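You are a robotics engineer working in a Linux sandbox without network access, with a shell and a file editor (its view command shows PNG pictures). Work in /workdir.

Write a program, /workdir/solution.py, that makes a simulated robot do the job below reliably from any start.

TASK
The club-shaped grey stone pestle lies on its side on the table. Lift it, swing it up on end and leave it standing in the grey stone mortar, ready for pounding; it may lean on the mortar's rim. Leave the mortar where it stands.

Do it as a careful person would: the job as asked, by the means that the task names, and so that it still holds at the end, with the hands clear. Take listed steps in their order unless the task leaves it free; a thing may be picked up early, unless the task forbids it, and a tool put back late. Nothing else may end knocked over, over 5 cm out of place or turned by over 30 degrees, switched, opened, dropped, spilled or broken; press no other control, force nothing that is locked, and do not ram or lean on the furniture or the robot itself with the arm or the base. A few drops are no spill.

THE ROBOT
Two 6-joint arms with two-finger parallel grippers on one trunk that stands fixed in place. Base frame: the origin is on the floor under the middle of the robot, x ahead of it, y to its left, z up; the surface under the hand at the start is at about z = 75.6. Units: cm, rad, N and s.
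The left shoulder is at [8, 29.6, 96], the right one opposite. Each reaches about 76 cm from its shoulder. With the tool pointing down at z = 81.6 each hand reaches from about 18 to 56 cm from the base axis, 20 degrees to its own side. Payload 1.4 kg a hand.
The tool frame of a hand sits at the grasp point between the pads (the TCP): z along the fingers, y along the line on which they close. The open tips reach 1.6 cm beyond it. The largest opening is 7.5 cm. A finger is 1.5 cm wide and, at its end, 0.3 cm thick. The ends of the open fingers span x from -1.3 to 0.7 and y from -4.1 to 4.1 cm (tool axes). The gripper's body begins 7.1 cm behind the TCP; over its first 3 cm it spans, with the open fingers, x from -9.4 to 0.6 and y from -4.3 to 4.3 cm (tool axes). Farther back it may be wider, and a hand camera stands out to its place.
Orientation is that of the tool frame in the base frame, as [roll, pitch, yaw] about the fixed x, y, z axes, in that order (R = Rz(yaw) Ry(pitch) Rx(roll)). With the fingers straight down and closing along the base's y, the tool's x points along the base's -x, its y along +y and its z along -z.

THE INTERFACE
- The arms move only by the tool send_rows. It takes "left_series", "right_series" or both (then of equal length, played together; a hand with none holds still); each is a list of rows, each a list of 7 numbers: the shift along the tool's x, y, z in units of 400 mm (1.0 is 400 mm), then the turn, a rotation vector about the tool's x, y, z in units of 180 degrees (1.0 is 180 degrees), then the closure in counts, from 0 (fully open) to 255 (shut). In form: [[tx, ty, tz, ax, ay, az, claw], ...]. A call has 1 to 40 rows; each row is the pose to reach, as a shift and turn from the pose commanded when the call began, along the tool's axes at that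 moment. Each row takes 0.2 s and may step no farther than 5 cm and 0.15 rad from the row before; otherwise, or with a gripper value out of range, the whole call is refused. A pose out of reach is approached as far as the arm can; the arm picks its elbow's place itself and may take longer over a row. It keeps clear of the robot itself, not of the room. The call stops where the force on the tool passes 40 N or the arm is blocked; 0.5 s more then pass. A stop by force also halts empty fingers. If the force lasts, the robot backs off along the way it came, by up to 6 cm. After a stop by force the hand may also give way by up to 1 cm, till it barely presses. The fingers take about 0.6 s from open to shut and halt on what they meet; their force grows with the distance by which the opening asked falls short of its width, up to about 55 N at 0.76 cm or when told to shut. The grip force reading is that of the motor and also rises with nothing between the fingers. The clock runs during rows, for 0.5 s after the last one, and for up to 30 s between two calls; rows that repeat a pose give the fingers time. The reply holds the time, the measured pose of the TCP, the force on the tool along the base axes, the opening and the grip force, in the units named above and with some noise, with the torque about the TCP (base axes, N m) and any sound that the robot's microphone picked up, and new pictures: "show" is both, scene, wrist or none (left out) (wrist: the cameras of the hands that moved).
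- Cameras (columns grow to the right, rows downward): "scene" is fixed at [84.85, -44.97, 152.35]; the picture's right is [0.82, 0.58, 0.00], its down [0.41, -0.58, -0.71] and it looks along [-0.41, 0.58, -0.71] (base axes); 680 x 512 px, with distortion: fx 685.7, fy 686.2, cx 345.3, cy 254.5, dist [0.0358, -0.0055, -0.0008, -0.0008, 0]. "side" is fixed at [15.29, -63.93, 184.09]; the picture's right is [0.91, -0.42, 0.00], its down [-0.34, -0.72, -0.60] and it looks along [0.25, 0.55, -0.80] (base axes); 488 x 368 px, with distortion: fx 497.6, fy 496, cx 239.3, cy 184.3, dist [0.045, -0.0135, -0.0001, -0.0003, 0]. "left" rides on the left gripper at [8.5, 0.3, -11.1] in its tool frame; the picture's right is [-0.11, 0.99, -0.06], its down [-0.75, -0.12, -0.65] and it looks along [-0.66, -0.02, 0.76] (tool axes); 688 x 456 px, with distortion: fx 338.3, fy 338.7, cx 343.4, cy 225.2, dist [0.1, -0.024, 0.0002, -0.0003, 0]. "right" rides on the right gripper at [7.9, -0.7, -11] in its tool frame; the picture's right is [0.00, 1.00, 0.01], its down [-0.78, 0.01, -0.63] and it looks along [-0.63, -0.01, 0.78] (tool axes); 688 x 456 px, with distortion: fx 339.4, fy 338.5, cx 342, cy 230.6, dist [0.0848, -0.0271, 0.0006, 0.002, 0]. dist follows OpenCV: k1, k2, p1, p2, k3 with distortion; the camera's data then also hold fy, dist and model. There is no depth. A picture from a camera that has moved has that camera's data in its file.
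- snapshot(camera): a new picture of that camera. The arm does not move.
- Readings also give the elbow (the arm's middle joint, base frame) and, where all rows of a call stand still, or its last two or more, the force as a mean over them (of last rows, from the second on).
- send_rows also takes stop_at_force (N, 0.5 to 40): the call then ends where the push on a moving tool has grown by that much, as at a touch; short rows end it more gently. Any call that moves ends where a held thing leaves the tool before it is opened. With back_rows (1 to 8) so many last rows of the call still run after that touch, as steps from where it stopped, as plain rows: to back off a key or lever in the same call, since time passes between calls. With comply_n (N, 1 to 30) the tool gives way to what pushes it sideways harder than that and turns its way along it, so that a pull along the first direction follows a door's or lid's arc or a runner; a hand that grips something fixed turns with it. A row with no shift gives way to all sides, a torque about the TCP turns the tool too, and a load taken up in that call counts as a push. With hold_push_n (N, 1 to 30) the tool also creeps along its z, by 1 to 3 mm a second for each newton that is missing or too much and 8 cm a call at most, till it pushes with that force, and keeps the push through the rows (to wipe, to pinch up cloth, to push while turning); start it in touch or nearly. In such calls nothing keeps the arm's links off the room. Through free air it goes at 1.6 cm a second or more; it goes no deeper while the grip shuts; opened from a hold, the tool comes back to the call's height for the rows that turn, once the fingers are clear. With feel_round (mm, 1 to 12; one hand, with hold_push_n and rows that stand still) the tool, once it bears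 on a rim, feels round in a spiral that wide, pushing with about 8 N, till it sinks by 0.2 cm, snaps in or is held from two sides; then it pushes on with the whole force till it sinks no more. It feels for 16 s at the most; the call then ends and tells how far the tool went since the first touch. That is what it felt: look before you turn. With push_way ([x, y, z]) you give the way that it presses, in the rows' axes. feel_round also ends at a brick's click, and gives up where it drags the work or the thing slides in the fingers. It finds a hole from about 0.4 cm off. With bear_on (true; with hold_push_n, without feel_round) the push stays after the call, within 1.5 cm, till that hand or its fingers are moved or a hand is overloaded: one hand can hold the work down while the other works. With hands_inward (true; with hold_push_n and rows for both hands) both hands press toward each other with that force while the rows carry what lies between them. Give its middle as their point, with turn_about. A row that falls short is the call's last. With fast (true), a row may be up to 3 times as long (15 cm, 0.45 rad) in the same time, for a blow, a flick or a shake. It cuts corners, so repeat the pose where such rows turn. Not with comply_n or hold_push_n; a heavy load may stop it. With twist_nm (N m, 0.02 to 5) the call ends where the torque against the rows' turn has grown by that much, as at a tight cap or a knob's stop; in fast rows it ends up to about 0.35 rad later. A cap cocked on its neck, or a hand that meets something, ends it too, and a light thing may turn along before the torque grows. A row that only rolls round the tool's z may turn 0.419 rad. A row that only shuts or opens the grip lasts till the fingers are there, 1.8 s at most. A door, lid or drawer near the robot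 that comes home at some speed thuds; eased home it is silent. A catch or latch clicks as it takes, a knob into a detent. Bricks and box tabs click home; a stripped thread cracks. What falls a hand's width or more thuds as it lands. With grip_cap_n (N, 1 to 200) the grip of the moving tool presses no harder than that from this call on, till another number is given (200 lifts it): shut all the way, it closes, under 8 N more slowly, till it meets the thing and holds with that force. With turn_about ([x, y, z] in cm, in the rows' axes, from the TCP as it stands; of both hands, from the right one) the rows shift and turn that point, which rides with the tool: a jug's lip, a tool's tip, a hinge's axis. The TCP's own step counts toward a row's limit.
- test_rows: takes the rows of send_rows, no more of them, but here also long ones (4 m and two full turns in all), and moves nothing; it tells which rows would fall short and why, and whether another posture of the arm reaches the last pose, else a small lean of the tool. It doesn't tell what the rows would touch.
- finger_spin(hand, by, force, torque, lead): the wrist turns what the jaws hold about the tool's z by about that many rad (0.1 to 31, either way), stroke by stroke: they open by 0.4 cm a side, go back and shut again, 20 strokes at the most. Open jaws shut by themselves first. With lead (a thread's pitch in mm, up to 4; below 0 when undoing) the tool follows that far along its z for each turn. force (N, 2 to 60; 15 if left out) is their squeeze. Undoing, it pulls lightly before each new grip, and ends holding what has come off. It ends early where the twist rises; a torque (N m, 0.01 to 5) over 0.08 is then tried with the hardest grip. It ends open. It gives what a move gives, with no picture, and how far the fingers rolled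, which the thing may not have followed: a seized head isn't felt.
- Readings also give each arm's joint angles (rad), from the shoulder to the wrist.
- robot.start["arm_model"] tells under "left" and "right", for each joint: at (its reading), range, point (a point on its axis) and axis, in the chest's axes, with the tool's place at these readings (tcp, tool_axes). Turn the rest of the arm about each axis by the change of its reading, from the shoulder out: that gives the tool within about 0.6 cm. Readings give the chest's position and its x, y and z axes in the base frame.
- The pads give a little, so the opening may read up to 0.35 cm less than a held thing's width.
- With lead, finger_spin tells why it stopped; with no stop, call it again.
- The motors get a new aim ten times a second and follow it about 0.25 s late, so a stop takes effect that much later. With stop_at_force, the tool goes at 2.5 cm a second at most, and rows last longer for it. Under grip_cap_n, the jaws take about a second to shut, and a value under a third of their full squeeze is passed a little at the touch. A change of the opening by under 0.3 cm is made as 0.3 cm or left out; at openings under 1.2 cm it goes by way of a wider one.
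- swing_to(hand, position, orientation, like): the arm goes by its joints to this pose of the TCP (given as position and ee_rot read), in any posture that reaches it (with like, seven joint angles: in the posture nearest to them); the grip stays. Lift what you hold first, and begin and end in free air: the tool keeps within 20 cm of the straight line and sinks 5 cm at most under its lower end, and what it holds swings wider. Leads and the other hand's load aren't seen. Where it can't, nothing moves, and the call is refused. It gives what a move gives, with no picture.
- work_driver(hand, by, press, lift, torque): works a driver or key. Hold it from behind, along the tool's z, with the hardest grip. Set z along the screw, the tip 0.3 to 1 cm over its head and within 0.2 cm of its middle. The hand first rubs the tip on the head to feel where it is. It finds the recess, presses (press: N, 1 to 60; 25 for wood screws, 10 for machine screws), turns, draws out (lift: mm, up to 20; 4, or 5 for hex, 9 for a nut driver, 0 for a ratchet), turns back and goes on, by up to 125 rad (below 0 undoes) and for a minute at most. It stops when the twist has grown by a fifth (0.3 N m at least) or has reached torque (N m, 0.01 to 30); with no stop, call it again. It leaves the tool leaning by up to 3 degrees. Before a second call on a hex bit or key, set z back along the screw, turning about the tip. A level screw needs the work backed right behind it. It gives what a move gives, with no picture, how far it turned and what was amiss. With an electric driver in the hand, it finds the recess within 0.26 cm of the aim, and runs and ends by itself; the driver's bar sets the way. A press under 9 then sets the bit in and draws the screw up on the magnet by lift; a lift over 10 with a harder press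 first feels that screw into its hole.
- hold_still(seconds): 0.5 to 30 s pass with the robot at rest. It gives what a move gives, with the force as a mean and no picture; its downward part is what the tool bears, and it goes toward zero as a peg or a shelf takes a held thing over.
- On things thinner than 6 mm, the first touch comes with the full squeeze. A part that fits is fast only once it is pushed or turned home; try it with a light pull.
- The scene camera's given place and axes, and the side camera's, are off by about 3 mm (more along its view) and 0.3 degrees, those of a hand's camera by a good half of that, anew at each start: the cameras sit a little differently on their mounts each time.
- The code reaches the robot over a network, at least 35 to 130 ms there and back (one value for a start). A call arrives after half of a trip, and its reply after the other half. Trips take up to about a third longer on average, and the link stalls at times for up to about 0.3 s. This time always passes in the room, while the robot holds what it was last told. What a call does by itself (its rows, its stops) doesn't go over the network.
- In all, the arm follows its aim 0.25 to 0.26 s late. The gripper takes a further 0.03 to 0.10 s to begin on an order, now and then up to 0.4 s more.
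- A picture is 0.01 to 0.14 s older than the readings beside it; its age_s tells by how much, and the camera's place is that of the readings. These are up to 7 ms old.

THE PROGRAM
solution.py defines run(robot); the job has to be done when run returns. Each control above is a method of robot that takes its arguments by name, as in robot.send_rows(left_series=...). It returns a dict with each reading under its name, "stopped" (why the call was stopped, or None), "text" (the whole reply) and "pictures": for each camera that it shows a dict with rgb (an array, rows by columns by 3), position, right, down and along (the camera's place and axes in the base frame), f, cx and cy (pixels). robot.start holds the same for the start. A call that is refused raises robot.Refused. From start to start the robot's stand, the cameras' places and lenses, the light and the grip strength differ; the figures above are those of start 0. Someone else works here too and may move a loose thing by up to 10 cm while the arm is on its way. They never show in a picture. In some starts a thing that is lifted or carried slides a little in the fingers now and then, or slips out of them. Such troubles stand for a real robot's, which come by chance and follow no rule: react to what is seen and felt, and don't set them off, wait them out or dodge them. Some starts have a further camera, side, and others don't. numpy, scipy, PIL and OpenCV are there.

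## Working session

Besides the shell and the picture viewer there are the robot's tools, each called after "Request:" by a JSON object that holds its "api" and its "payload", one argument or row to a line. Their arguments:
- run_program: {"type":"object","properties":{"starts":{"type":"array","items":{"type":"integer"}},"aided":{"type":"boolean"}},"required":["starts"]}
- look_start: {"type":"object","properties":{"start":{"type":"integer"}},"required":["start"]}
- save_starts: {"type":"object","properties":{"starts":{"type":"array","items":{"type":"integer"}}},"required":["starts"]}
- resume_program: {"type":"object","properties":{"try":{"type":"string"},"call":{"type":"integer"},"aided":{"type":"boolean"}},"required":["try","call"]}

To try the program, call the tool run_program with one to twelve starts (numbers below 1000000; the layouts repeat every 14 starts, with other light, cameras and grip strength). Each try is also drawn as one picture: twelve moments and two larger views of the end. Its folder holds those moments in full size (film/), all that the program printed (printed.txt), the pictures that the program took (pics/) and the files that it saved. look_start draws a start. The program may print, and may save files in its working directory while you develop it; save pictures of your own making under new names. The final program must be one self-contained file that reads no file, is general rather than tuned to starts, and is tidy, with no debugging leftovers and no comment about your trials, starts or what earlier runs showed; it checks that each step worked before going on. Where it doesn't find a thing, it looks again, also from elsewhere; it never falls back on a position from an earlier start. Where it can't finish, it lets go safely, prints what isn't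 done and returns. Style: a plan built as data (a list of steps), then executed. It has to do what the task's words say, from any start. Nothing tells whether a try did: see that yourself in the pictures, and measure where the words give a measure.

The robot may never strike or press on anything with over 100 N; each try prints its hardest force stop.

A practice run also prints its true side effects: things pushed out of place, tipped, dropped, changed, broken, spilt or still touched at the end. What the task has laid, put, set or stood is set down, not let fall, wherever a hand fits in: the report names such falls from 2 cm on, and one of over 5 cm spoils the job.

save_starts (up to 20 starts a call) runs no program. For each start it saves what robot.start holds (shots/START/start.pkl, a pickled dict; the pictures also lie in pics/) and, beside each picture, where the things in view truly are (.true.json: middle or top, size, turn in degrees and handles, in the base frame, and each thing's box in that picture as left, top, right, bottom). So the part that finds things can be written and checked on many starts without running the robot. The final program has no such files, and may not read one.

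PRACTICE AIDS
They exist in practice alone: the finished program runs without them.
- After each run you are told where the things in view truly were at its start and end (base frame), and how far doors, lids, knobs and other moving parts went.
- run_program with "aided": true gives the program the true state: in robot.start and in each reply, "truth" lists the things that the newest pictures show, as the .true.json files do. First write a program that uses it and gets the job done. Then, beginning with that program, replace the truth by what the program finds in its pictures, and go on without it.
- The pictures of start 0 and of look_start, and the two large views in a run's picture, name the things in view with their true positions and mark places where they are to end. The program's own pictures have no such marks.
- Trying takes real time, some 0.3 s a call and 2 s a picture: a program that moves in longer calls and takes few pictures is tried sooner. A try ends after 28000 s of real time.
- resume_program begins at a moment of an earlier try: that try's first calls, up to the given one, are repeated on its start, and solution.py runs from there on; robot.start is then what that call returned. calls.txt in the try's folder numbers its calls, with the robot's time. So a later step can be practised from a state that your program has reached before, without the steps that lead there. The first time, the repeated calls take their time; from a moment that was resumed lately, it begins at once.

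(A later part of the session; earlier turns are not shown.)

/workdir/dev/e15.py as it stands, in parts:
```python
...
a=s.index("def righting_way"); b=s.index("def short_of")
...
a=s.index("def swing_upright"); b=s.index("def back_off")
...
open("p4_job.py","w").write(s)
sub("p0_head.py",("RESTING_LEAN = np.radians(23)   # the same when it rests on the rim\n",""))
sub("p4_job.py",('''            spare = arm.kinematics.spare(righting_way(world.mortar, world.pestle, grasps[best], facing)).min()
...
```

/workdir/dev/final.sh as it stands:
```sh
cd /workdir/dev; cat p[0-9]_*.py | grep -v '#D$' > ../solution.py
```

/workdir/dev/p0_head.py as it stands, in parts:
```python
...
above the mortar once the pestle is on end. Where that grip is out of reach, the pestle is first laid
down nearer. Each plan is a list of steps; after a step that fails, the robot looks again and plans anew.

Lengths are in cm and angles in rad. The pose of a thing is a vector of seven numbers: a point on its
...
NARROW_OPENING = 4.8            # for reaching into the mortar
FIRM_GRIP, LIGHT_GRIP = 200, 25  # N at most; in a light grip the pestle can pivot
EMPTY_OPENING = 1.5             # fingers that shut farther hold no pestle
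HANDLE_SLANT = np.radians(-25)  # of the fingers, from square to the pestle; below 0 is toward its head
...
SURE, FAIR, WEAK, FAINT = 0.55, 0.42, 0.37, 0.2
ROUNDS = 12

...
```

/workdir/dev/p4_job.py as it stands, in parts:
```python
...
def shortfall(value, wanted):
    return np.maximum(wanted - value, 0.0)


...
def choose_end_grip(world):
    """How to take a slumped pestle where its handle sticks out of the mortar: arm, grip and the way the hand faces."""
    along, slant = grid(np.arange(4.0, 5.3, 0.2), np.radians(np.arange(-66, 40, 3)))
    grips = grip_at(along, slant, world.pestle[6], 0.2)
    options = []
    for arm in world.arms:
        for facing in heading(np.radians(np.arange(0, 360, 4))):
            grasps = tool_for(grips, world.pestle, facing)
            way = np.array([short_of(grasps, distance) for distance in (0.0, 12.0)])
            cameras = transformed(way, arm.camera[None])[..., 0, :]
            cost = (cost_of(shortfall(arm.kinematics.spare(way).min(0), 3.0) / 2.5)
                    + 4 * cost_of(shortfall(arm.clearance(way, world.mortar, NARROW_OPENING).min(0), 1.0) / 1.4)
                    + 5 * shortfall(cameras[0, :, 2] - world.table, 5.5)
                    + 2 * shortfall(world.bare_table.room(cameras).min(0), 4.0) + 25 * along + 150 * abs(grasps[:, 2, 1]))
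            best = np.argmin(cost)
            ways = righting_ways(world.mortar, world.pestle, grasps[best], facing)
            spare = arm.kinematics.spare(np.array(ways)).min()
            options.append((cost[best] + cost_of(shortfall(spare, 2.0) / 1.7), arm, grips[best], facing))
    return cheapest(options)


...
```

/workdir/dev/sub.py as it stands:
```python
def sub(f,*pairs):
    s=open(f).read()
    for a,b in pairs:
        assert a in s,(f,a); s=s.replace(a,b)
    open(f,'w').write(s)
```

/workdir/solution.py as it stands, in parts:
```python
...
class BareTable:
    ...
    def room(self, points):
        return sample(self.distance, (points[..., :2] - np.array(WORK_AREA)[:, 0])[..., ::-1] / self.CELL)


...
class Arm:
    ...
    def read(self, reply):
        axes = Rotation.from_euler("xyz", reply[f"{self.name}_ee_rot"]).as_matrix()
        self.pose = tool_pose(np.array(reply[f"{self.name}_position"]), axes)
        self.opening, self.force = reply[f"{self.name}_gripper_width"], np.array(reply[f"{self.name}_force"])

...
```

```bash
cd /workdir/dev && sed -n 311,620p p4_job.py
```

```text
def check_standing(world):
    world.robot.hold_still(seconds=2.0)
    views = sight_mortar(world)
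    world.pestle, quality = find_standing_pestle(views, world.mortar)
    print("standing", world.pestle, quality)  #D
    if quality < FAINT or not stands(world):
        raise StepFailed("the pestle doesn't stand in the mortar")


def stands(world):
    return world.pestle is not None and in_mortar(world.mortar, world.pestle) and lean_of(world.pestle) < MOST_LEAN


# ---------------------------------------------------------------- steps: on the table

def reach(world, arm, grip):
    rise(world, arm, 8.0)
    travel(world, arm, look_pose(arm, world.pestle, choose_grasp(world, arm, grip, world.pestle)[0]))
    sight_mortar(world)
    arm.settle(shifted(sight_grasp(world, arm, grip), HOVER_HEIGHT * UP), 0.5, 0.6)


def straddle(world, arm, grip):
    """Sink the open fingers astride the pestle until they feel the table."""
    arm.set_fingers(GRASP_OPENING)
    for _ in range(4):
        grasp = sight_grasp(world, arm, grip)
        offset = length(grasp[:2, 3] - arm.pose[:2, 3])
        if offset > 0.8:
            arm.settle(shifted(grasp, HOVER_HEIGHT * UP), 0.5)
        if offset < 1.8:
            break
    else:
        raise StepFailed("the hand doesn't come to rest over the pestle")
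    arm.move(shifted(grasp, 1.4 * UP), 0.4)
    arm.touch_down(grasp, 2.5, 1.4)
    felt = transformed(arm.pose, np.concatenate(hand_hulls(arm.opening)))[:, 2].min()
    print("felt", felt)  #D
    world.pestle[2] += felt - world.mortar[2]
    world.mortar[2] = felt


def shut_fingers(world, arm, force):
    """Grip the pestle. A grip that fits also confirms the height of the table."""
    arm.set_fingers(0.0, 6, grip_cap_n=force)
    along, slant, depth = grip_measures(carried(np.linalg.inv(arm.pose), world.pestle))
    thickness = 2 * world.pestle[6] * np.interp(along, PESTLE_ALONG, PESTLE_RADIUS)
    print("grip", np.array([along, slant, depth, thickness]), arm.opening)  #D
    if abs(arm.opening - thickness) > 0.7:
        raise StepFailed(f"the fingers shut to {arm.opening:.1f} cm where the pestle is {thickness:.1f} cm thick")
    world.table, world.table_doubt = world.mortar[2], 0.3
    world.holder, world.grip, world.way_back = arm, grip_at(along, slant, world.pestle[6], depth), []


def lift(world, arm):
    arm.settle(arm.kinematics.within_reach(shifted(arm.pose, (CARRY_HEIGHT + 0.5) * UP), 1.5), 1.2, 0.5)
    check_hold(world, arm)


def carry(world, arm, place):
    travel(world, arm, shifted(tool_for(world.grip, place), CARRY_HEIGHT * UP), 0.8, 0.7)
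    check_hold(world, arm)


def lay_down(world, arm, place):
    goal = tool_for(world.grip, place)
    arm.move(shifted(goal, 1.2 * UP), 0.4)
    arm.touch_down(goal, 3.0, 0.3)
    world.pestle = place


def let_go(world, arm, opening):
    """Slacken the grip, so that the pestle settles between the pads, and only then open the fingers."""
    world.holder = world.grip = None
    for slack in arm.opening + np.array([0.0, 0.35]):
        arm.set_fingers(slack)
    arm.set_fingers(opening, 8)
    if arm.opening < opening - 1.0:
        raise StepFailed("the fingers didn't open")


def retrace(world, arm):
    """Take the pestle back the way it came, to just over where it lay."""
    while len(world.way_back) > 1:
        travel(world, arm, world.way_back[-1], 1.5, 0.7)
        world.way_back.pop()
    check_hold(world, arm)


# ---------------------------------------------------------------- steps: into the mortar

def swing_up(world, arm):
    swing, strain = choose_swing(world, arm, world.grip, arm.pose)
    if strain > 1:
        raise StepFailed("there is no room to swing the pestle up")
    for pose in swing:
        arm.settle(pose, 1.5, 0.8)
    check_hold(world, arm)


def entry_approach(world, arm):
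    """The tool pose over the mortar, for where it stands and how the pestle sits in the fingers now."""
    sight_mortar(world)
    if standing_strain(world, arm, world.grip) > 1.2:
        raise StepFailed("the pestle can't be stood in the mortar with this grip")
    return arm.kinematics.within_reach(over_mortar(world, arm, world.grip))


def raise_over_rim(world, arm):
    goal = over_mortar(world, arm, world.grip)
    arm.settle(shifted(goal, across(arm.pose[:3, 3] - goal[:3, 3], UP)), 1.0, 0.7)
    check_hold(world, arm)


def bring_over(world, arm):
    world.was_over_mortar = True
    arm.settle(entry_approach(world, arm), 0.5, 0.7)
    check_hold(world, arm)
    arm.settle(entry_approach(world, arm), 0.5)


def lower_in(world, arm):
    arm.move(entry_tool(world, arm, world.grip, LEVEL_HAND_ERROR), 0.4)
    arm.touch_down(entry_tool(world, arm, world.grip, 0.0), LEVEL_HAND_ERROR + 1.0, -1.2)


def sight_rim(world, arm):
    """The mortar as the hand's own camera sees it, which takes out the error in the hand's reading."""
    pestle = carried(arm.pose, world.grip)  #D
    mortar, quality = find_mortar_near(world.close_view(arm), world.mortar, carried(arm.pose, world.grip))
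    if quality > FAIR:
        world.close_mortar = mortar
    print("rim", mortar - world.mortar, np.array([quality, rim_gap(mortar, pestle), np.degrees(angle_between(pestle[3:6], mortar[3:6])), dot(head_of(pestle) - mortar[:3], mortar[3:6]) - 4.2]))  #D
    return world.close_mortar


def seat(world, arm):
    """Bring the pestle near the rim, and make sure that it is the mortar's floor that bears it."""
    goal = standing_tool(sight_rim(world, arm), world.toward_mortar(arm), world.grip, SEAT_GAP)
    if abs(goal[2, 3] - arm.pose[2, 3]) > LEVEL_HAND_ERROR:
        raise StepFailed("the pestle's head isn't on the mortar's floor")
    arm.move(shifted(goal, (arm.pose[2, 3] - goal[2, 3]) * UP), 0.3)
    arm.touch_down(goal, LEVEL_HAND_ERROR, 0.2)


def lean_on_rim(world, arm):
    """Ease the pestle across the gap that is left until the rim pushes back, so that it has no way to fall."""
    way, start = -facing_of(arm.pose), arm.pose[:3, 3]
    gap = rim_gap(sight_rim(world, arm), carried(arm.pose, world.grip))
    for _ in range(25):
        arm.send([shifted(arm.aim, 0.15 * way)] * 4, [SHUT] * 4)
        past_gap, push = dot(arm.pose[:3, 3] - start, way) - gap, -dot(arm.force, way)
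        print("push %.2f %.2f %.1f" % (past_gap, dot(arm.aim[:3, 3] - arm.pose[:3, 3], way), push))  #D
        if past_gap > 1.8 or push > (RIM_PUSH if past_gap > -0.5 else 2 * RIM_PUSH):
            return
    raise StepFailed("the pestle doesn't come to the rim")


def reach_into_mortar(world, arm, grip, facing):
    """Bring the open fingers around the end of the slumped pestle."""
    expected, grasp = world.pestle, tool_for(grip, world.pestle, facing)
    arm.set_fingers(NARROW_OPENING)
    travel(world, arm, shifted(short_of(grasp, 12.0), 3.0 * UP))
    for distance in (12.0, 8.0):
        arm.settle(short_of(grasp, distance), 0.4, 0.5)
        pestle, quality = find_handle_near(world.close_view(arm), world.pestle)
        print("handle", pestle[:3] - expected[:3], np.array([quality]))  #D
        if quality > WEAK:
            world.pestle, grasp = pestle, tool_for(grip, pestle, facing)
    if world.pestle is expected:
        raise StepFailed("the pestle's handle isn't where it was seen")
    world.close_mortar = world.mortar + (world.pestle - expected)
    arm.move(short_of(grasp, 2.0), 0.4)
    arm.settle(grasp, 0.3, 0.3)
    world.close_view(arm), world.fixed_views()  #D


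def swing_upright(world, arm, facing):
    """Right the lightly held pestle, and let its head down beside the mortar's wall."""
    for way in righting_ways(world.close_mortar, world.pestle, arm.pose, facing):
        for pose in way[:-1]:
            arm.move(pose, 0.5)
        arm.settle(way[-1], 0.5, 0.5)
        world.fixed_views()  #D
    arm.touch_down(shifted(way[-1], -UP), LEVEL_HAND_ERROR, 0.2)
    world.fixed_views()  #D
    check_hold(world, arm)


def back_off(world, arm):
    """Draw the open fingers back from around the handle, the way they point."""
    arm.settle(shifted(arm.pose, 3.0 * UP - 9.0 * facing_of(arm.pose)), 2.0, 0.5)


# ---------------------------------------------------------------- plans

Step = namedtuple("Step", "name action arguments")


def park_steps(arms):
    return [Step(f"draw the {arm.name} hand back", park, (arm,)) for arm in arms]


def pick_up_steps(world, arm, grip):
    return [*park_steps(other for other in world.arms if other is not arm),
            Step("reach over the pestle", reach, (arm, grip)),
            Step("straddle the pestle", straddle, (arm, grip)),
            Step("grip the pestle", shut_fingers, (arm, FIRM_GRIP)),
            Step("lift the pestle", lift, (arm,))]


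def righting_steps(arm, grip, facing):
    return [Step("reach for the slumped pestle", reach_into_mortar, (arm, grip, facing)),
            Step("grip it lightly", shut_fingers, (arm, LIGHT_GRIP)),
            Step("swing it upright", swing_upright, (arm, facing))]


def lay_down_steps(arm, place):
    return [Step("lay the pestle down", lay_down, (arm, place)),
            Step("let go", let_go, (arm, GRASP_OPENING))]


def swing_steps(arm):
    return [Step("swing the pestle up on end", swing_up, (arm,)),
            Step("raise it above the rim", raise_over_rim, (arm,)),
            Step("bring it over the mortar", bring_over, (arm,)),
            Step("lower it to the mortar's floor", lower_in, (arm,)),
            Step("seat it near the rim", seat, (arm,)),
            Step("lean it on the rim", lean_on_rim, (arm,))]


def stand_steps(arm):
    return [Step("let go", let_go, (arm, FULL_OPENING)),
            Step("back off", back_off, (arm,)),
            *park_steps([arm]),
            Step("see that the pestle stands", check_standing, ())]


def job_plan(world):
    """Steps that take the pestle from where it is to standing in the mortar."""
    if in_mortar(world.mortar, world.pestle):
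        arm, grip, facing = choose_end_grip(world)
        print("end grip", arm.name, np.array(grip_measures(grip)), facing, world.pestle)  #D
        return righting_steps(arm, grip, facing) + stand_steps(arm)
    plan = []
    arm = min(world.arms, key=lambda arm: handle_strain(world, arm, world.pestle))
    if handle_strain(world, arm, world.pestle) > 0.6:
        fetcher, grip, place, arm = choose_fetch(world)
        print("fetch", fetcher.name, np.array(grip_measures(grip)), place, arm.name)  #D
        plan += pick_up_steps(world, fetcher, grip)
        plan += [Step("carry the pestle nearer", carry, (fetcher, place))] + lay_down_steps(fetcher, place)
    handle = grip_at(HANDLE, HANDLE_SLANT, world.pestle[6])
    return plan + pick_up_steps(world, arm, handle) + swing_steps(arm) + stand_steps(arm)


def clearing_plan(world):
    """Steps that leave both hands empty and out of the way. A held pestle is set down where it was taken from."""
    holder = world.holder
    if holder is None or holder.opening < EMPTY_OPENING:
        shut = [arm for arm in world.arms if arm.closure > SHUT / 3]
        plan = [Step("open the fingers", let_go, (arm, GRASP_OPENING)) for arm in shut]
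    elif in_mortar(world.mortar, world.pestle):
        plan = [Step("let go", let_go, (holder, NARROW_OPENING)), Step("back off", back_off, (holder,))]
    else:
        plan = [Step("take the pestle back", retrace, (holder,))] + lay_down_steps(holder, world.pestle)
    return plan + park_steps(world.arms)


def execute(world, plan):
    for step in plan:
        print(step.name)
        step.action(world, *step.arguments)
        if world.holder:
            world.way_back.append(world.holder.pose)


def run(robot):
    world, failure = World(robot), None
    for _ in range(ROUNDS):
        try:
            if not isinstance(failure, Misjudged):
                execute(world, clearing_plan(world) + [Step("find the mortar and the pestle", survey, ())])
            if not stands(world):
                execute(world, job_plan(world))
            print(f"Done: the pestle stands in the mortar, leaning {np.degrees(lean_of(world.pestle)):.0f} degrees.")
            return
        except (StepFailed, robot.Refused) as error:
            failure = error
            print(f"That didn't work: {failure}")
    print(f"Not done: the pestle isn't seen standing in the mortar ({failure}).")
    try:
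        execute(world, clearing_plan(world))
    except (StepFailed, robot.Refused) as error:
        print(f"Not done either: the hands aren't clear ({error}).")
```

```bash
cd /workdir/dev && cat h4.py; echo ------; cat at.sh; echo ------; sh at.sh 027; ls /workdir | head -30
```

```text
# ---- let the pestle slump once, in a direction that differs between starts
_seat, _lean, _n = seat, lean_on_rim, [0]
def seat(world, arm):
    if _n[0]: return _seat(world, arm)
    az = np.random.default_rng(int(world.robot.start['pictures']['scene']['f'] * 100)).uniform(-np.pi, np.pi)
    f = world.toward_mortar(arm); to = heading(np.arctan2(f[1], f[0]) + az); print('slump toward', round(np.degrees(az)))
    p = carried(arm.pose, world.grip); axis = unit(UP + 0.33 * to)
    goal = tool_for(world.grip, thing_pose(head_of(p) - 1.2 * to + 0.3 * UP - HEAD * axis, axis, p[6]), f)
    arm.move(goal, 0.5); arm.move(goal, 0.5)
def lean_on_rim(world, arm):
    if _n[0]: _lean(world, arm)
    _n[0] += 1
ROUNDS = 6
------
# one line per righting attempt: grip, openings along the way, pose before leaning, outcome
for d in /workdir/runs/$1_*; do sed 's/  */ /g' $d/out.txt | awk -v D=${d##*start} '/^end grip/{on=1; L=D; next} !on{next} /^handle/{H=$NF} /^ T .* scene/{if(st=="r")I=$2; T=$4$5$6$8} /^reach for/{st="r"} /^grip \[/{st="g"; L=L" #"I" q"H" "substr($0,6)} /swing_upright\/(move|settle)/{s=$0; sub(/.*F \[[^\]]*\] /,"",s); split(s,a," "); L=L" "substr(a[1],1,4)} /^(let go|open the)/{if(!P)P=T} /^(That|Done)/{print L" | "P" > "T" "substr($0,1,4) substr($0,18,12); on=0; P=""}'; done
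------
100 #115 q[0.73] [4.1 0.31 0.09 2.81] 2.86 2.97 2.78 2.75 2.78 2.78 2.78 2.78 2.78 2.78 2.78 2.78 2.78 | [[65.1,-1.7,86.9],16] > [[64.8,-1.4,86.7],22] Donestands in th
103 #154 q[0.91] [ 4.92 -1.1 0.16 2.83] 2.59 2.54 2.5 2.5 2.5 2.5 2.5 2.5 2.52 2.5 2.52 2.52 2.52 2.52 2.52 2.52 2.52 | [[58.0,-15.0,86.9],15] > [[59.5,-13.9,83.6],52] That the pestle 
103 #201 q[0.81] [ 4.89 -1.11 0.23 2.82] 2.59 2.57 0.0 |  > [[59.5,-13.9,83.6],52] That stopped in 
107 #127 q[0.72] [4.23 0.15 0.3 2.76] 2.71 2.71 2.71 2.69 2.69 2.69 2.69 2.69 2.69 2.69 2.69 2.69 2.69 2.69 2.71 2.71 2.71 | [[61.6,-1.2,85.9],27] > [[61.6,-1.1,85.9],27] Donestands in th
110 #132 q[0.73] [4.02 0.1 0.14 2.79] 2.82 2.82 2.82 2.82 2.82 2.79 2.79 2.79 2.79 2.75 2.75 2.75 2.75 | [[62.0,-2.6,85.8],29] > [[62.0,-2.6,85.7],29] Donestands in th
111 #127 q[0.81] [ 3.88 -1.05 0.06 2.75] 2.8 2.8 2.8 2.76 1.12 |  > [[65.2,1.3,84.2],41] That stopped in 
111 #151 q[0.81] [ 4.77 -1.16 0.22 2.86] 2.8 2.8 2.76 2.69 2.69 2.69 2.69 2.69 2.69 2.69 2.69 2.69 2.69 2.69 2.69 | [[65.2,1.3,85.2],19] > [[64.9,1.7,85.0],24] Donestands in th
112 #119 q[0.74] [4.19 0.53 0.23 2.77] 2.84 2.84 2.81 2.78 2.75 2.75 2.75 2.75 2.75 2.75 2.75 2.75 2.75 2.73 2.73 2.73 | [[56.9,2.3,85.1],28] > [[56.9,2.3,85.1],28] Donestands in th
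113 #126 q[0.79] [4.98 0.26 0.07 2.78] 2.81 2.81 2.8 2.8 2.8 2.8 2.8 2.8 2.8 2.8 2.81 2.81 2.81 2.81 | [[55.1,-9.4,85.5],34] > [[55.1,-9.4,85.5],34] Donestands in th
18422 #145 q[0.69] [4.11 0.37 0.22 2.74] 2.83 2.84 2.75 0.68 |  > [[67.0,-4.7,84.3],51] That stopped in 
18422 #174 q[0.52] [4.53 0.68 0.2 2.78] 2.89 2.89 2.87 2.86 2.85 2.85 2.85 2.85 0.0 |  > [[65.9,-1.4,87.2],12] That stopped in 
18422 #209 q[0.81] [ 5.09 -0.95 0.26 2.8 ] 2.56 2.56 2.56 2.56 2.55 2.55 2.55 2.56 2.56 2.56 2.56 2.56 2.56 2.56 | [[64.9,-6.0,86.1],17] > [[65.0,-4.5,84.2],52] That the pestle 
18422 #260 q[0.68] [ 4.37 -1.05 0.06 2.78] 2.63 2.63 2.63 2.62 2.61 2.61 2.61 2.61 2.61 2.61 2.61 2.61 2.61 2.53 2.53 2.52 | [[64.0,-6.0,86.0],19] > [[64.0,-5.9,85.9],20] Donestands in th
585230 #264 q[0.55] [3.95 0.52 0.14 2.79] 2.76 2.76 0.85 |  > [[69.9,-4.4,85.0],52] That stopped in 
dev
dev_bak1
pics
runs
shots
solution.py
start0
```

```bash
cd /workdir/dev && mkdir -p v2a && cp p[0-9]_*.py v2a/ && export OMP_NUM_THREADS=1 OPENBLAS_NUM_THREADS=1 && python - <<'E'
from sub import sub
sub('p0_head.py',
("""down nearer. Each plan is a list of steps; after a step that fails, the robot looks again and plans anew.
""","""down nearer; a pestle that has slumped in the mortar is righted by its knob. Each plan is a list of
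steps; after a step that fails, the robot looks again and plans anew.
"""),
("""FIRM_GRIP, LIGHT_GRIP = 200, 25  # N at most; in a light grip the pestle can pivot
""","""FIRM_GRIP = 200                 # N at most, which leaves the fingers their full squeeze
LIGHT_GRIP = 40                 # N at most, which lets the pestle pivot
"""))
s=open('p4_job.py').read()
s=s.replace('stand_steps','leaving_steps').replace('swing_steps','standing_steps')
s=s.replace("""                    + 5 * shortfall(cameras[0, :, 2] - world.table, 5.5)
                    + 2 * shortfall(world.bare_table.room(cameras).min(0), 4.0) + 25 * along + 150 * abs(grasps[:, 2, 1]))
""","""                    + 5 * shortfall(cameras[0, :, 2] - world.table, 5.5)
                    + 2 * shortfall(world.bare_table.room(cameras).min(0), 4.0)
                    + 25 * along + 150 * abs(grasps[:, 2, 1]))
""")
open('p4_job.py','w').write(s)
E
sh mk.sh; cat h4.py >> ../solution.py; python -c "import ast;ast.parse(open('../solution.py').read())"; grep -n "_steps" p4_job.py
```

```text
511:def park_steps(arms):
515:def pick_up_steps(world, arm, grip):
516:    return [*park_steps(other for other in world.arms if other is not arm),
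523:def righting_steps(arm, grip, facing):
529:def lay_down_steps(arm, place):
534:def standing_steps(arm):
543:def leaving_steps(arm):
546:            *park_steps([arm]),
555:        return righting_steps(arm, grip, facing) + leaving_steps(arm)
561:        plan += pick_up_steps(world, fetcher, grip)
562:        plan += [Step("carry the pestle nearer", carry, (fetcher, place))] + lay_down_steps(fetcher, place)
564:    return plan + pick_up_steps(world, arm, handle) + standing_steps(arm) + leaving_steps(arm)
576:        plan = [Step("take the pestle back", retrace, (holder,))] + lay_down_steps(holder, world.pestle)
577:    return plan + park_steps(world.arms)
```

Request:
{"api": "run_program", "payload": {
  "starts": [100,103,107,110,111,112,113,18422,585230],
  "aided": true
}}

```text
start 100: the program ran to its end; ended at 425 s after 243 calls; force stops 0; side effects: none; picture: runs/028_start100/film.png
truly, at the start (base frame, cm): pestle middle [65.1, 12.3, 78.6], turned -85.0 degrees; stone mortar middle [67.6, -4.3, 81.3], turned -67.0 degrees; spring roll middle [69.1, -21.9, 78.7], turned -129.0 degrees; spring roll middle [70.7, -25.3, 78.7], turned -122.0 degrees; dinner plate middle [72.6, -25.2, 78.0], turned -124.0 degrees; spring roll middle [74.1, -25.7, 78.7], turned -125.0 degrees; spring roll middle [76.1, -28.4, 78.7], turned -118.0 degrees; garlic clove middle [77.2, -11.9, 77.4], turned -54.0 degrees
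truly, at the end (base frame, cm): pestle middle [64.7, -1.5, 86.4], turned 168.0 degrees; stone mortar middle [67.6, -4.3, 81.3], turned -67.0 degrees

start 103: the program ran to its end; ended at 455 s after 263 calls; force stops 0; side effects: none; picture: runs/028_start103/film.png
truly, at the start (base frame, cm): pestle middle [63.0, 1.7, 77.3], turned -96.0 degrees; stone mortar middle [61.6, -12.8, 80.0], turned -94.0 degrees
truly, at the end (base frame, cm): pestle middle [59.6, -14.1, 83.6], turned -128.0 degrees; stone mortar middle [61.6, -12.8, 80.0], turned -94.0 degrees; spring roll middle [58.2, -36.7, 77.3], turned -155.0 degrees; spring roll middle [58.2, -40.4, 77.3], turned -148.0 degrees; dinner plate middle [59.9, -41.2, 76.6], turned -150.0 degrees; spring roll middle [61.0, -42.3, 77.3], turned -151.0 degrees

start 107: the program ran to its end; ended at 274 s after 166 calls; force stops 0; side effects: none; picture: runs/028_start107/film.png
truly, at the start (base frame, cm): pestle middle [63.8, 13.3, 77.9], turned -86.0 degrees; stone mortar middle [65.6, -2.2, 80.7], turned -90.0 degrees; spring roll middle [66.3, -23.6, 78.0], turned -136.0 degrees; spring roll middle [67.4, -27.1, 78.0], turned -129.0 degrees; dinner plate middle [69.3, -27.3, 77.3], turned -131.0 degrees; spring roll middle [70.7, -28.0, 78.0], turned -132.0 degrees; spring roll middle [72.3, -30.9, 78.0], turned -125.0 degrees; garlic clove middle [75.5, -11.0, 76.7], turned -55.0 degrees; spring roll wrapper middle [73.0, -56.2, 78.0], its own corners [[63.5, -48.9, 78.0], [65.7, -65.8, 78.0], [82.6, -63.5, 78.0], [80.3, -46.6, 78.0]], 100% lying open; rolling board middle [73.0, -56.2, 77.1], turned -86.0 degrees
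truly, at the end (base frame, cm): pestle middle [62.0, -0.3, 85.9], turned -129.0 degrees; stone mortar middle [65.6, -2.2, 80.7], turned -90.0 degrees

start 110: the program ran to its end; ended at 349 s after 217 calls; force stops 0; side effects: none; picture: runs/028_start110/film.png
truly, at the start (base frame, cm): pestle middle [64.0, 13.9, 77.8], turned -88.0 degrees; stone mortar middle [66.0, -2.4, 80.6], turned -90.0 degrees; spring roll middle [65.2, -21.5, 77.9], turned -121.0 degrees; spring roll middle [67.3, -24.6, 77.9], turned -114.0 degrees; dinner plate middle [69.1, -24.3, 77.2], turned -116.0 degrees; spring roll middle [70.7, -24.6, 77.9], turned -117.0 degrees; spring roll middle [73.1, -27.0, 77.9], turned -110.0 degrees; spring roll wrapper middle [71.3, -55.9, 77.8], its own corners [[62.0, -48.3, 77.8], [63.7, -65.2, 77.8], [80.7, -63.4, 77.8], [78.9, -46.5, 77.8]], 100% lying open; garlic clove middle [75.0, -10.8, 76.6], turned -57.0 degrees; rolling board middle [71.3, -55.9, 77.0], turned -88.0 degrees
truly, at the end (base frame, cm): pestle middle [62.1, -2.8, 85.9], turned -55.0 degrees; stone mortar middle [66.2, -2.4, 80.6], turned -89.0 degrees

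start 111: the program ran to its end; ended at 286 s after 172 calls; force stops 0; side effects: none; picture: runs/028_start111/film.png
truly, at the start (base frame, cm): pestle middle [64.9, 14.0, 77.1], turned -87.0 degrees; stone mortar middle [67.2, -1.7, 79.8], turned -89.0 degrees; spring roll middle [65.8, -24.8, 77.1], turned -118.0 degrees; spring roll middle [68.0, -27.8, 77.1], turned -111.0 degrees; dinner plate middle [69.8, -27.4, 76.4], turned -113.0 degrees; spring roll middle [71.3, -27.6, 77.1], turned -114.0 degrees; spring roll middle [73.8, -29.9, 77.1], turned -107.0 degrees; garlic clove middle [76.1, -10.6, 75.8], turned -57.0 degrees; spring roll wrapper middle [72.7, -55.7, 77.1], its own corners [[63.3, -48.2, 77.1], [65.3, -65.1, 77.1], [82.2, -63.2, 77.1], [80.2, -46.3, 77.1]], 100% lying open; rolling board middle [72.7, -55.7, 76.2], turned -87.0 degrees
truly, at the end (base frame, cm): pestle middle [65.0, 1.7, 85.1], turned -127.0 degrees; stone mortar middle [67.2, -1.7, 79.8], turned -89.0 degrees

start 112: the program ran to its end; ended at 264 s after 161 calls; force stops 0; side effects: none; picture: runs/028_start112/film.png
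truly, at the start (base frame, cm): pestle middle [57.8, 18.0, 77.3], turned -84.0 degrees; stone mortar middle [60.8, 1.6, 80.0], turned -76.0 degrees; spring roll middle [60.4, -21.4, 77.3], turned -123.0 degrees; spring roll middle [58.9, -18.0, 77.3], turned -130.0 degrees; dinner plate middle [62.3, -21.3, 76.6], turned -125.0 degrees; spring roll middle [63.7, -21.9, 77.3], turned -126.0 degrees; spring roll middle [65.7, -24.6, 77.3], turned -119.0 degrees; spring roll wrapper middle [69.6, -51.1, 77.3], its own corners [[59.8, -44.2, 77.3], [62.7, -60.9, 77.3], [79.4, -58.1, 77.3], [76.5, -41.3, 77.3]], 100% lying open; rolling board middle [69.6, -51.1, 76.5], turned -84.0 degrees; garlic clove middle [70.4, -5.9, 76.0], turned -53.0 degrees
truly, at the end (base frame, cm): pestle middle [56.8, 2.5, 85.2], turned -105.0 degrees; stone mortar middle [60.8, 1.5, 80.0], turned -76.0 degrees; spring roll middle [58.9, -18.0, 77.3], turned -130.0 degrees; spring roll middle [60.4, -21.4, 77.3], turned -123.0 degrees

start 113: the program ran to its end; ended at 257 s after 162 calls; force stops 0; side effects: none; picture: runs/028_start113/film.png
truly, at the start (base frame, cm): pestle middle [59.4, 4.9, 77.9], turned -89.0 degrees; stone mortar middle [58.9, -10.2, 80.7], turned -100.0 degrees; spring roll middle [65.3, -40.2, 78.0], turned -49.0 degrees; spring roll middle [68.8, -39.3, 78.0], turned -42.0 degrees; spring roll middle [69.8, -36.0, 78.0], turned -45.0 degrees; dinner plate middle [69.1, -37.4, 77.3], turned -44.0 degrees; garlic clove middle [69.9, -20.1, 76.7], turned -58.0 degrees; spring roll middle [72.8, -34.5, 78.0], turned -38.0 degrees; spring roll wrapper middle [65.1, -65.1, 77.9], its own corners [[55.9, -57.3, 77.9],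 [57.3, -74.2, 77.9], [74.3, -72.8, 77.9], [72.9, -55.9, 77.9]], 100% lying open; rolling board middle [65.1, -65.1, 77.1], turned -89.0 degrees
truly, at the end (base frame, cm): pestle middle [55.1, -9.1, 85.7], turned -92.0 degrees; stone mortar middle [58.9, -10.2, 80.7], turned -100.0 degrees

start 18422: the program ran to its end; ended at 514 s after 274 calls; force stops 0; side effects: none; picture: runs/028_start18422/film.png
truly, at the start (base frame, cm): pestle middle [64.0, 13.9, 77.8], turned -88.0 degrees; stone mortar middle [66.0, -2.4, 80.6], turned -90.0 degrees; spring roll middle [65.2, -21.5, 77.9], turned -121.0 degrees; spring roll middle [67.3, -24.6, 77.9], turned -114.0 degrees; dinner plate middle [69.1, -24.3, 77.2], turned -116.0 degrees; spring roll middle [70.7, -24.6, 77.9], turned -117.0 degrees; spring roll middle [73.1, -27.0, 77.9], turned -110.0 degrees; spring roll wrapper middle [71.3, -55.9, 77.8], its own corners [[62.0, -48.3, 77.8], [63.7, -65.2, 77.8], [80.7, -63.4, 77.8], [78.9, -46.5, 77.8]], 100% lying open; garlic clove middle [75.0, -10.8, 76.6], turned -57.0 degrees; rolling board middle [71.3, -55.9, 77.0], turned -88.0 degrees
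truly, at the end (base frame, cm): pestle middle [64.0, 1.0, 85.6], turned -144.0 degrees; stone mortar middle [66.1, -2.4, 80.6], turned -89.0 degrees

start 585230: the program ran to its end; ended at 236 s after 138 calls; force stops 0; side effects: none; picture: runs/028_start585230/film.png
truly, at the start (base frame, cm): pestle middle [65.1, 12.3, 78.6], turned -85.0 degrees; stone mortar middle [67.6, -4.3, 81.3], turned -67.0 degrees; spring roll middle [69.1, -21.9, 78.7], turned -129.0 degrees; spring roll middle [70.7, -25.3, 78.7], turned -122.0 degrees; dinner plate middle [72.6, -25.2, 78.0], turned -124.0 degrees; spring roll middle [74.1, -25.7, 78.7], turned -125.0 degrees; spring roll middle [76.1, -28.4, 78.7], turned -118.0 degrees; garlic clove middle [77.2, -11.9, 77.4], turned -54.0 degrees
truly, at the end (base frame, cm): pestle middle [64.6, -1.5, 86.7], turned -103.0 degrees; stone mortar middle [67.6, -4.3, 81.3], turned -67.0 degrees
```

```bash
cd /workdir/dev && sh at.sh 028
```

```text
100 #167 q[0.68] [4.06 0.31 0.11 2.8 ] 2.89 2.86 2.86 2.89 2.89 2.89 2.89 2.89 2.89 2.89 2.89 2.89 2.89 2.89 2.89 | [[65.1,-1.3,86.7],20] > [[66.2,-2.4,85.0],52] That the pestle 
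100 #221 q[0.86] [ 5.14 -1.1 0.33 2.85] 2.81 2.81 2.81 2.81 2.81 2.81 2.81 2.81 2.81 2.81 2.81 2.81 0.0 |  > [[67.7,-5.5,87.6],13] That stopped in 
103 #143 q[0.88] [ 4.81 -1.11 0.53 2.83] 2.64 2.64 2.64 0.74 |  > [[59.4,-13.8,83.6],52] That stopped in 
103 #165 q[0.81] [ 4.92 -1.11 0.25 2.83] 2.62 2.62 2.59 0.0 |  > [[59.6,-14.2,83.6],52] That stopped in 
103 #187 q[0.87] [ 4.73 -1.1 0.15 2.82] 2.52 2.52 2.5 2.52 2.52 2.52 2.52 2.52 2.52 2.52 2.52 2.52 2.52 2.52 2.52 2.52 | [[57.7,-14.7,87.4],14] > [[59.3,-13.9,83.7],51] That the pestle 
103 #231 q[0.77] [ 4.83 -1.1 0.26 2.81] 2.59 2.59 2.57 2.54 2.52 2.52 2.52 2.52 2.52 2.52 2.52 2.52 2.52 2.52 2.52 2.52 | [[57.7,-14.9,87.8],13] > [[59.6,-14.1,83.6],52] That the pestle 
107 #122 q[0.66] [3.93 0.42 0.28 2.75] 2.85 2.85 2.85 2.83 2.83 2.83 2.83 2.83 2.83 2.83 2.83 2.81 2.78 2.78 2.78 | [[62.3,-0.4,86.0],23] > [[62.0,-0.3,85.9],25] Donestands in th
110 #133 q[0.69] [3.93 0.1 0.15 2.79] 2.71 2.71 2.71 2.71 2.68 2.68 2.68 2.68 2.68 2.68 2.68 2.68 2.68 2.68 2.68 2.68 2.68 | [[61.1,-2.9,88.1],26] > [[63.7,-2.8,84.2],52] That the pestle 
110 #180 q[0.71] [ 4.67 -1.1 0.21 2.78] 2.82 2.82 2.82 2.82 2.79 2.79 2.79 2.79 2.79 2.79 2.79 2.79 2.79 2.79 2.79 2.79 2.79 2.79 | [[62.3,-2.8,85.9],20] > [[62.1,-2.8,85.9],22] Donestands in th
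111 #134 q[0.81] [ 4.92 -1.16 0.32 2.8 ] 2.9 2.87 2.87 2.83 2.8 2.8 2.8 2.8 2.8 2.8 2.8 2.8 2.8 2.76 2.76 2.76 2.76 2.76 | [[65.1,1.7,85.2],18] > [[65.0,1.7,85.1],20] Donestands in th
112 #120 q[0.8] [4.15 0.58 0.13 2.78] 2.87 2.87 2.87 2.87 2.87 2.87 2.87 2.87 2.87 2.87 2.87 2.87 2.9 2.87 2.87 2.87 | [[56.9,2.5,85.2],24] > [[56.8,2.5,85.2],24] Donestands in th
113 #125 q[0.88] [4.03 0.52 0.25 2.74] 2.76 2.76 2.74 2.73 2.7 2.7 2.7 2.7 2.7 2.69 2.69 2.69 2.69 2.69 | [[54.8,-9.0,86.4],31] > [[55.1,-9.1,85.7],29] Donestands in th
18422 #130 q[0.17] [3.99 0.68 0.13 2.76] 2.84 2.84 0.0 |  > [[67.4,-4.3,84.2],52] That stopped in 
18422 #150 q[0.23] [4.32 0.68 0.27 2.74] 2.74 2.74 0.88 |  > [[67.3,-4.4,84.2],52] That stopped in 
18422 #179 q[0.24] [4.26 0.68 0.27 2.75] 2.71 2.69 0.0 |  > [[66.4,-4.8,84.2],52] That stopped in 
18422 #206 q[0.44] [ 5.16 -1.11 0.2 2.8 ] 0.0 |  > [[65.9,-5.1,84.3],51] That the fingers
18422 #232 q[0.63] [4.14 0.32 0.25 2.75] 2.81 2.81 2.82 2.83 2.83 2.83 2.83 2.83 2.83 2.84 2.84 2.84 2.84 2.84 2.84 2.84 2.84 2.84 | [[64.0,1.0,85.6],30] > [[64.0,1.0,85.6],30] Donestands in th
```

```bash
cd /workdir/dev && export OMP_NUM_THREADS=1 OPENBLAS_NUM_THREADS=1 && python - <<'E'
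from sub import sub
sub('p0_head.py',("LIGHT_GRIP = 40 ","LIGHT_GRIP = 25 "),("ROUNDS = 12","ROUNDS = 16"))
E
sh final.sh; cd ..; wc -l solution.py; awk 'length>120{print FILENAME": "FNR": "length}' solution.py; grep -n '#D\|truth\|open(\|imwrite\|print(' solution.py; python -m pyflakes solution.py 2>&1 | head; python - <<'E'
import ast,re,collections
s=open('/workdir/solution.py').read(); t=ast.parse(s)
names=set()
for n in ast.walk(t):
    if isinstance(n,(ast.FunctionDef,ast.ClassDef)): names.add(n.name)
    if isinstance(n,ast.Name) and isinstance(n.ctx,ast.Store): names.add(n.id)
    if isinstance(n,ast.Attribute) and isinstance(n.ctx,ast.Store): names.add(n.attr)
c=collections.Counter(re.findall(r'\w+',s))
print('used once:',[n for n in names if c[n]<2])
for f in ast.walk(t):
    if isinstance(f,ast.FunctionDef):
        loads={n.id for n in ast.walk(f) if isinstance(n,ast.Name) and isinstance(n.ctx,ast.Load)}
        st={n.id for n in ast.walk(f) if isinstance(n,ast.Name) and isinstance(n.ctx,ast.Store)}|{a.arg for a in f.args.args}
        u=st-loads-{'_','self'}
        if u: print(f.name,u)
E
```

```text
1320 solution.py
1297:        print(step.name)
1311:            print(f"Done: the pestle stands in the mortar, leaning {np.degrees(lean_of(world.pestle)):.0f} degrees.")
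1315:            print(f"That didn't work: {failure}")
1316:    print(f"Not done: the pestle isn't seen standing in the mortar ({failure}).")
1320:        print(f"Not done either: the hands aren't clear ({error}).")
python3.13: No module named pyflakes
used once: ['run']
back_off {'world'}
```

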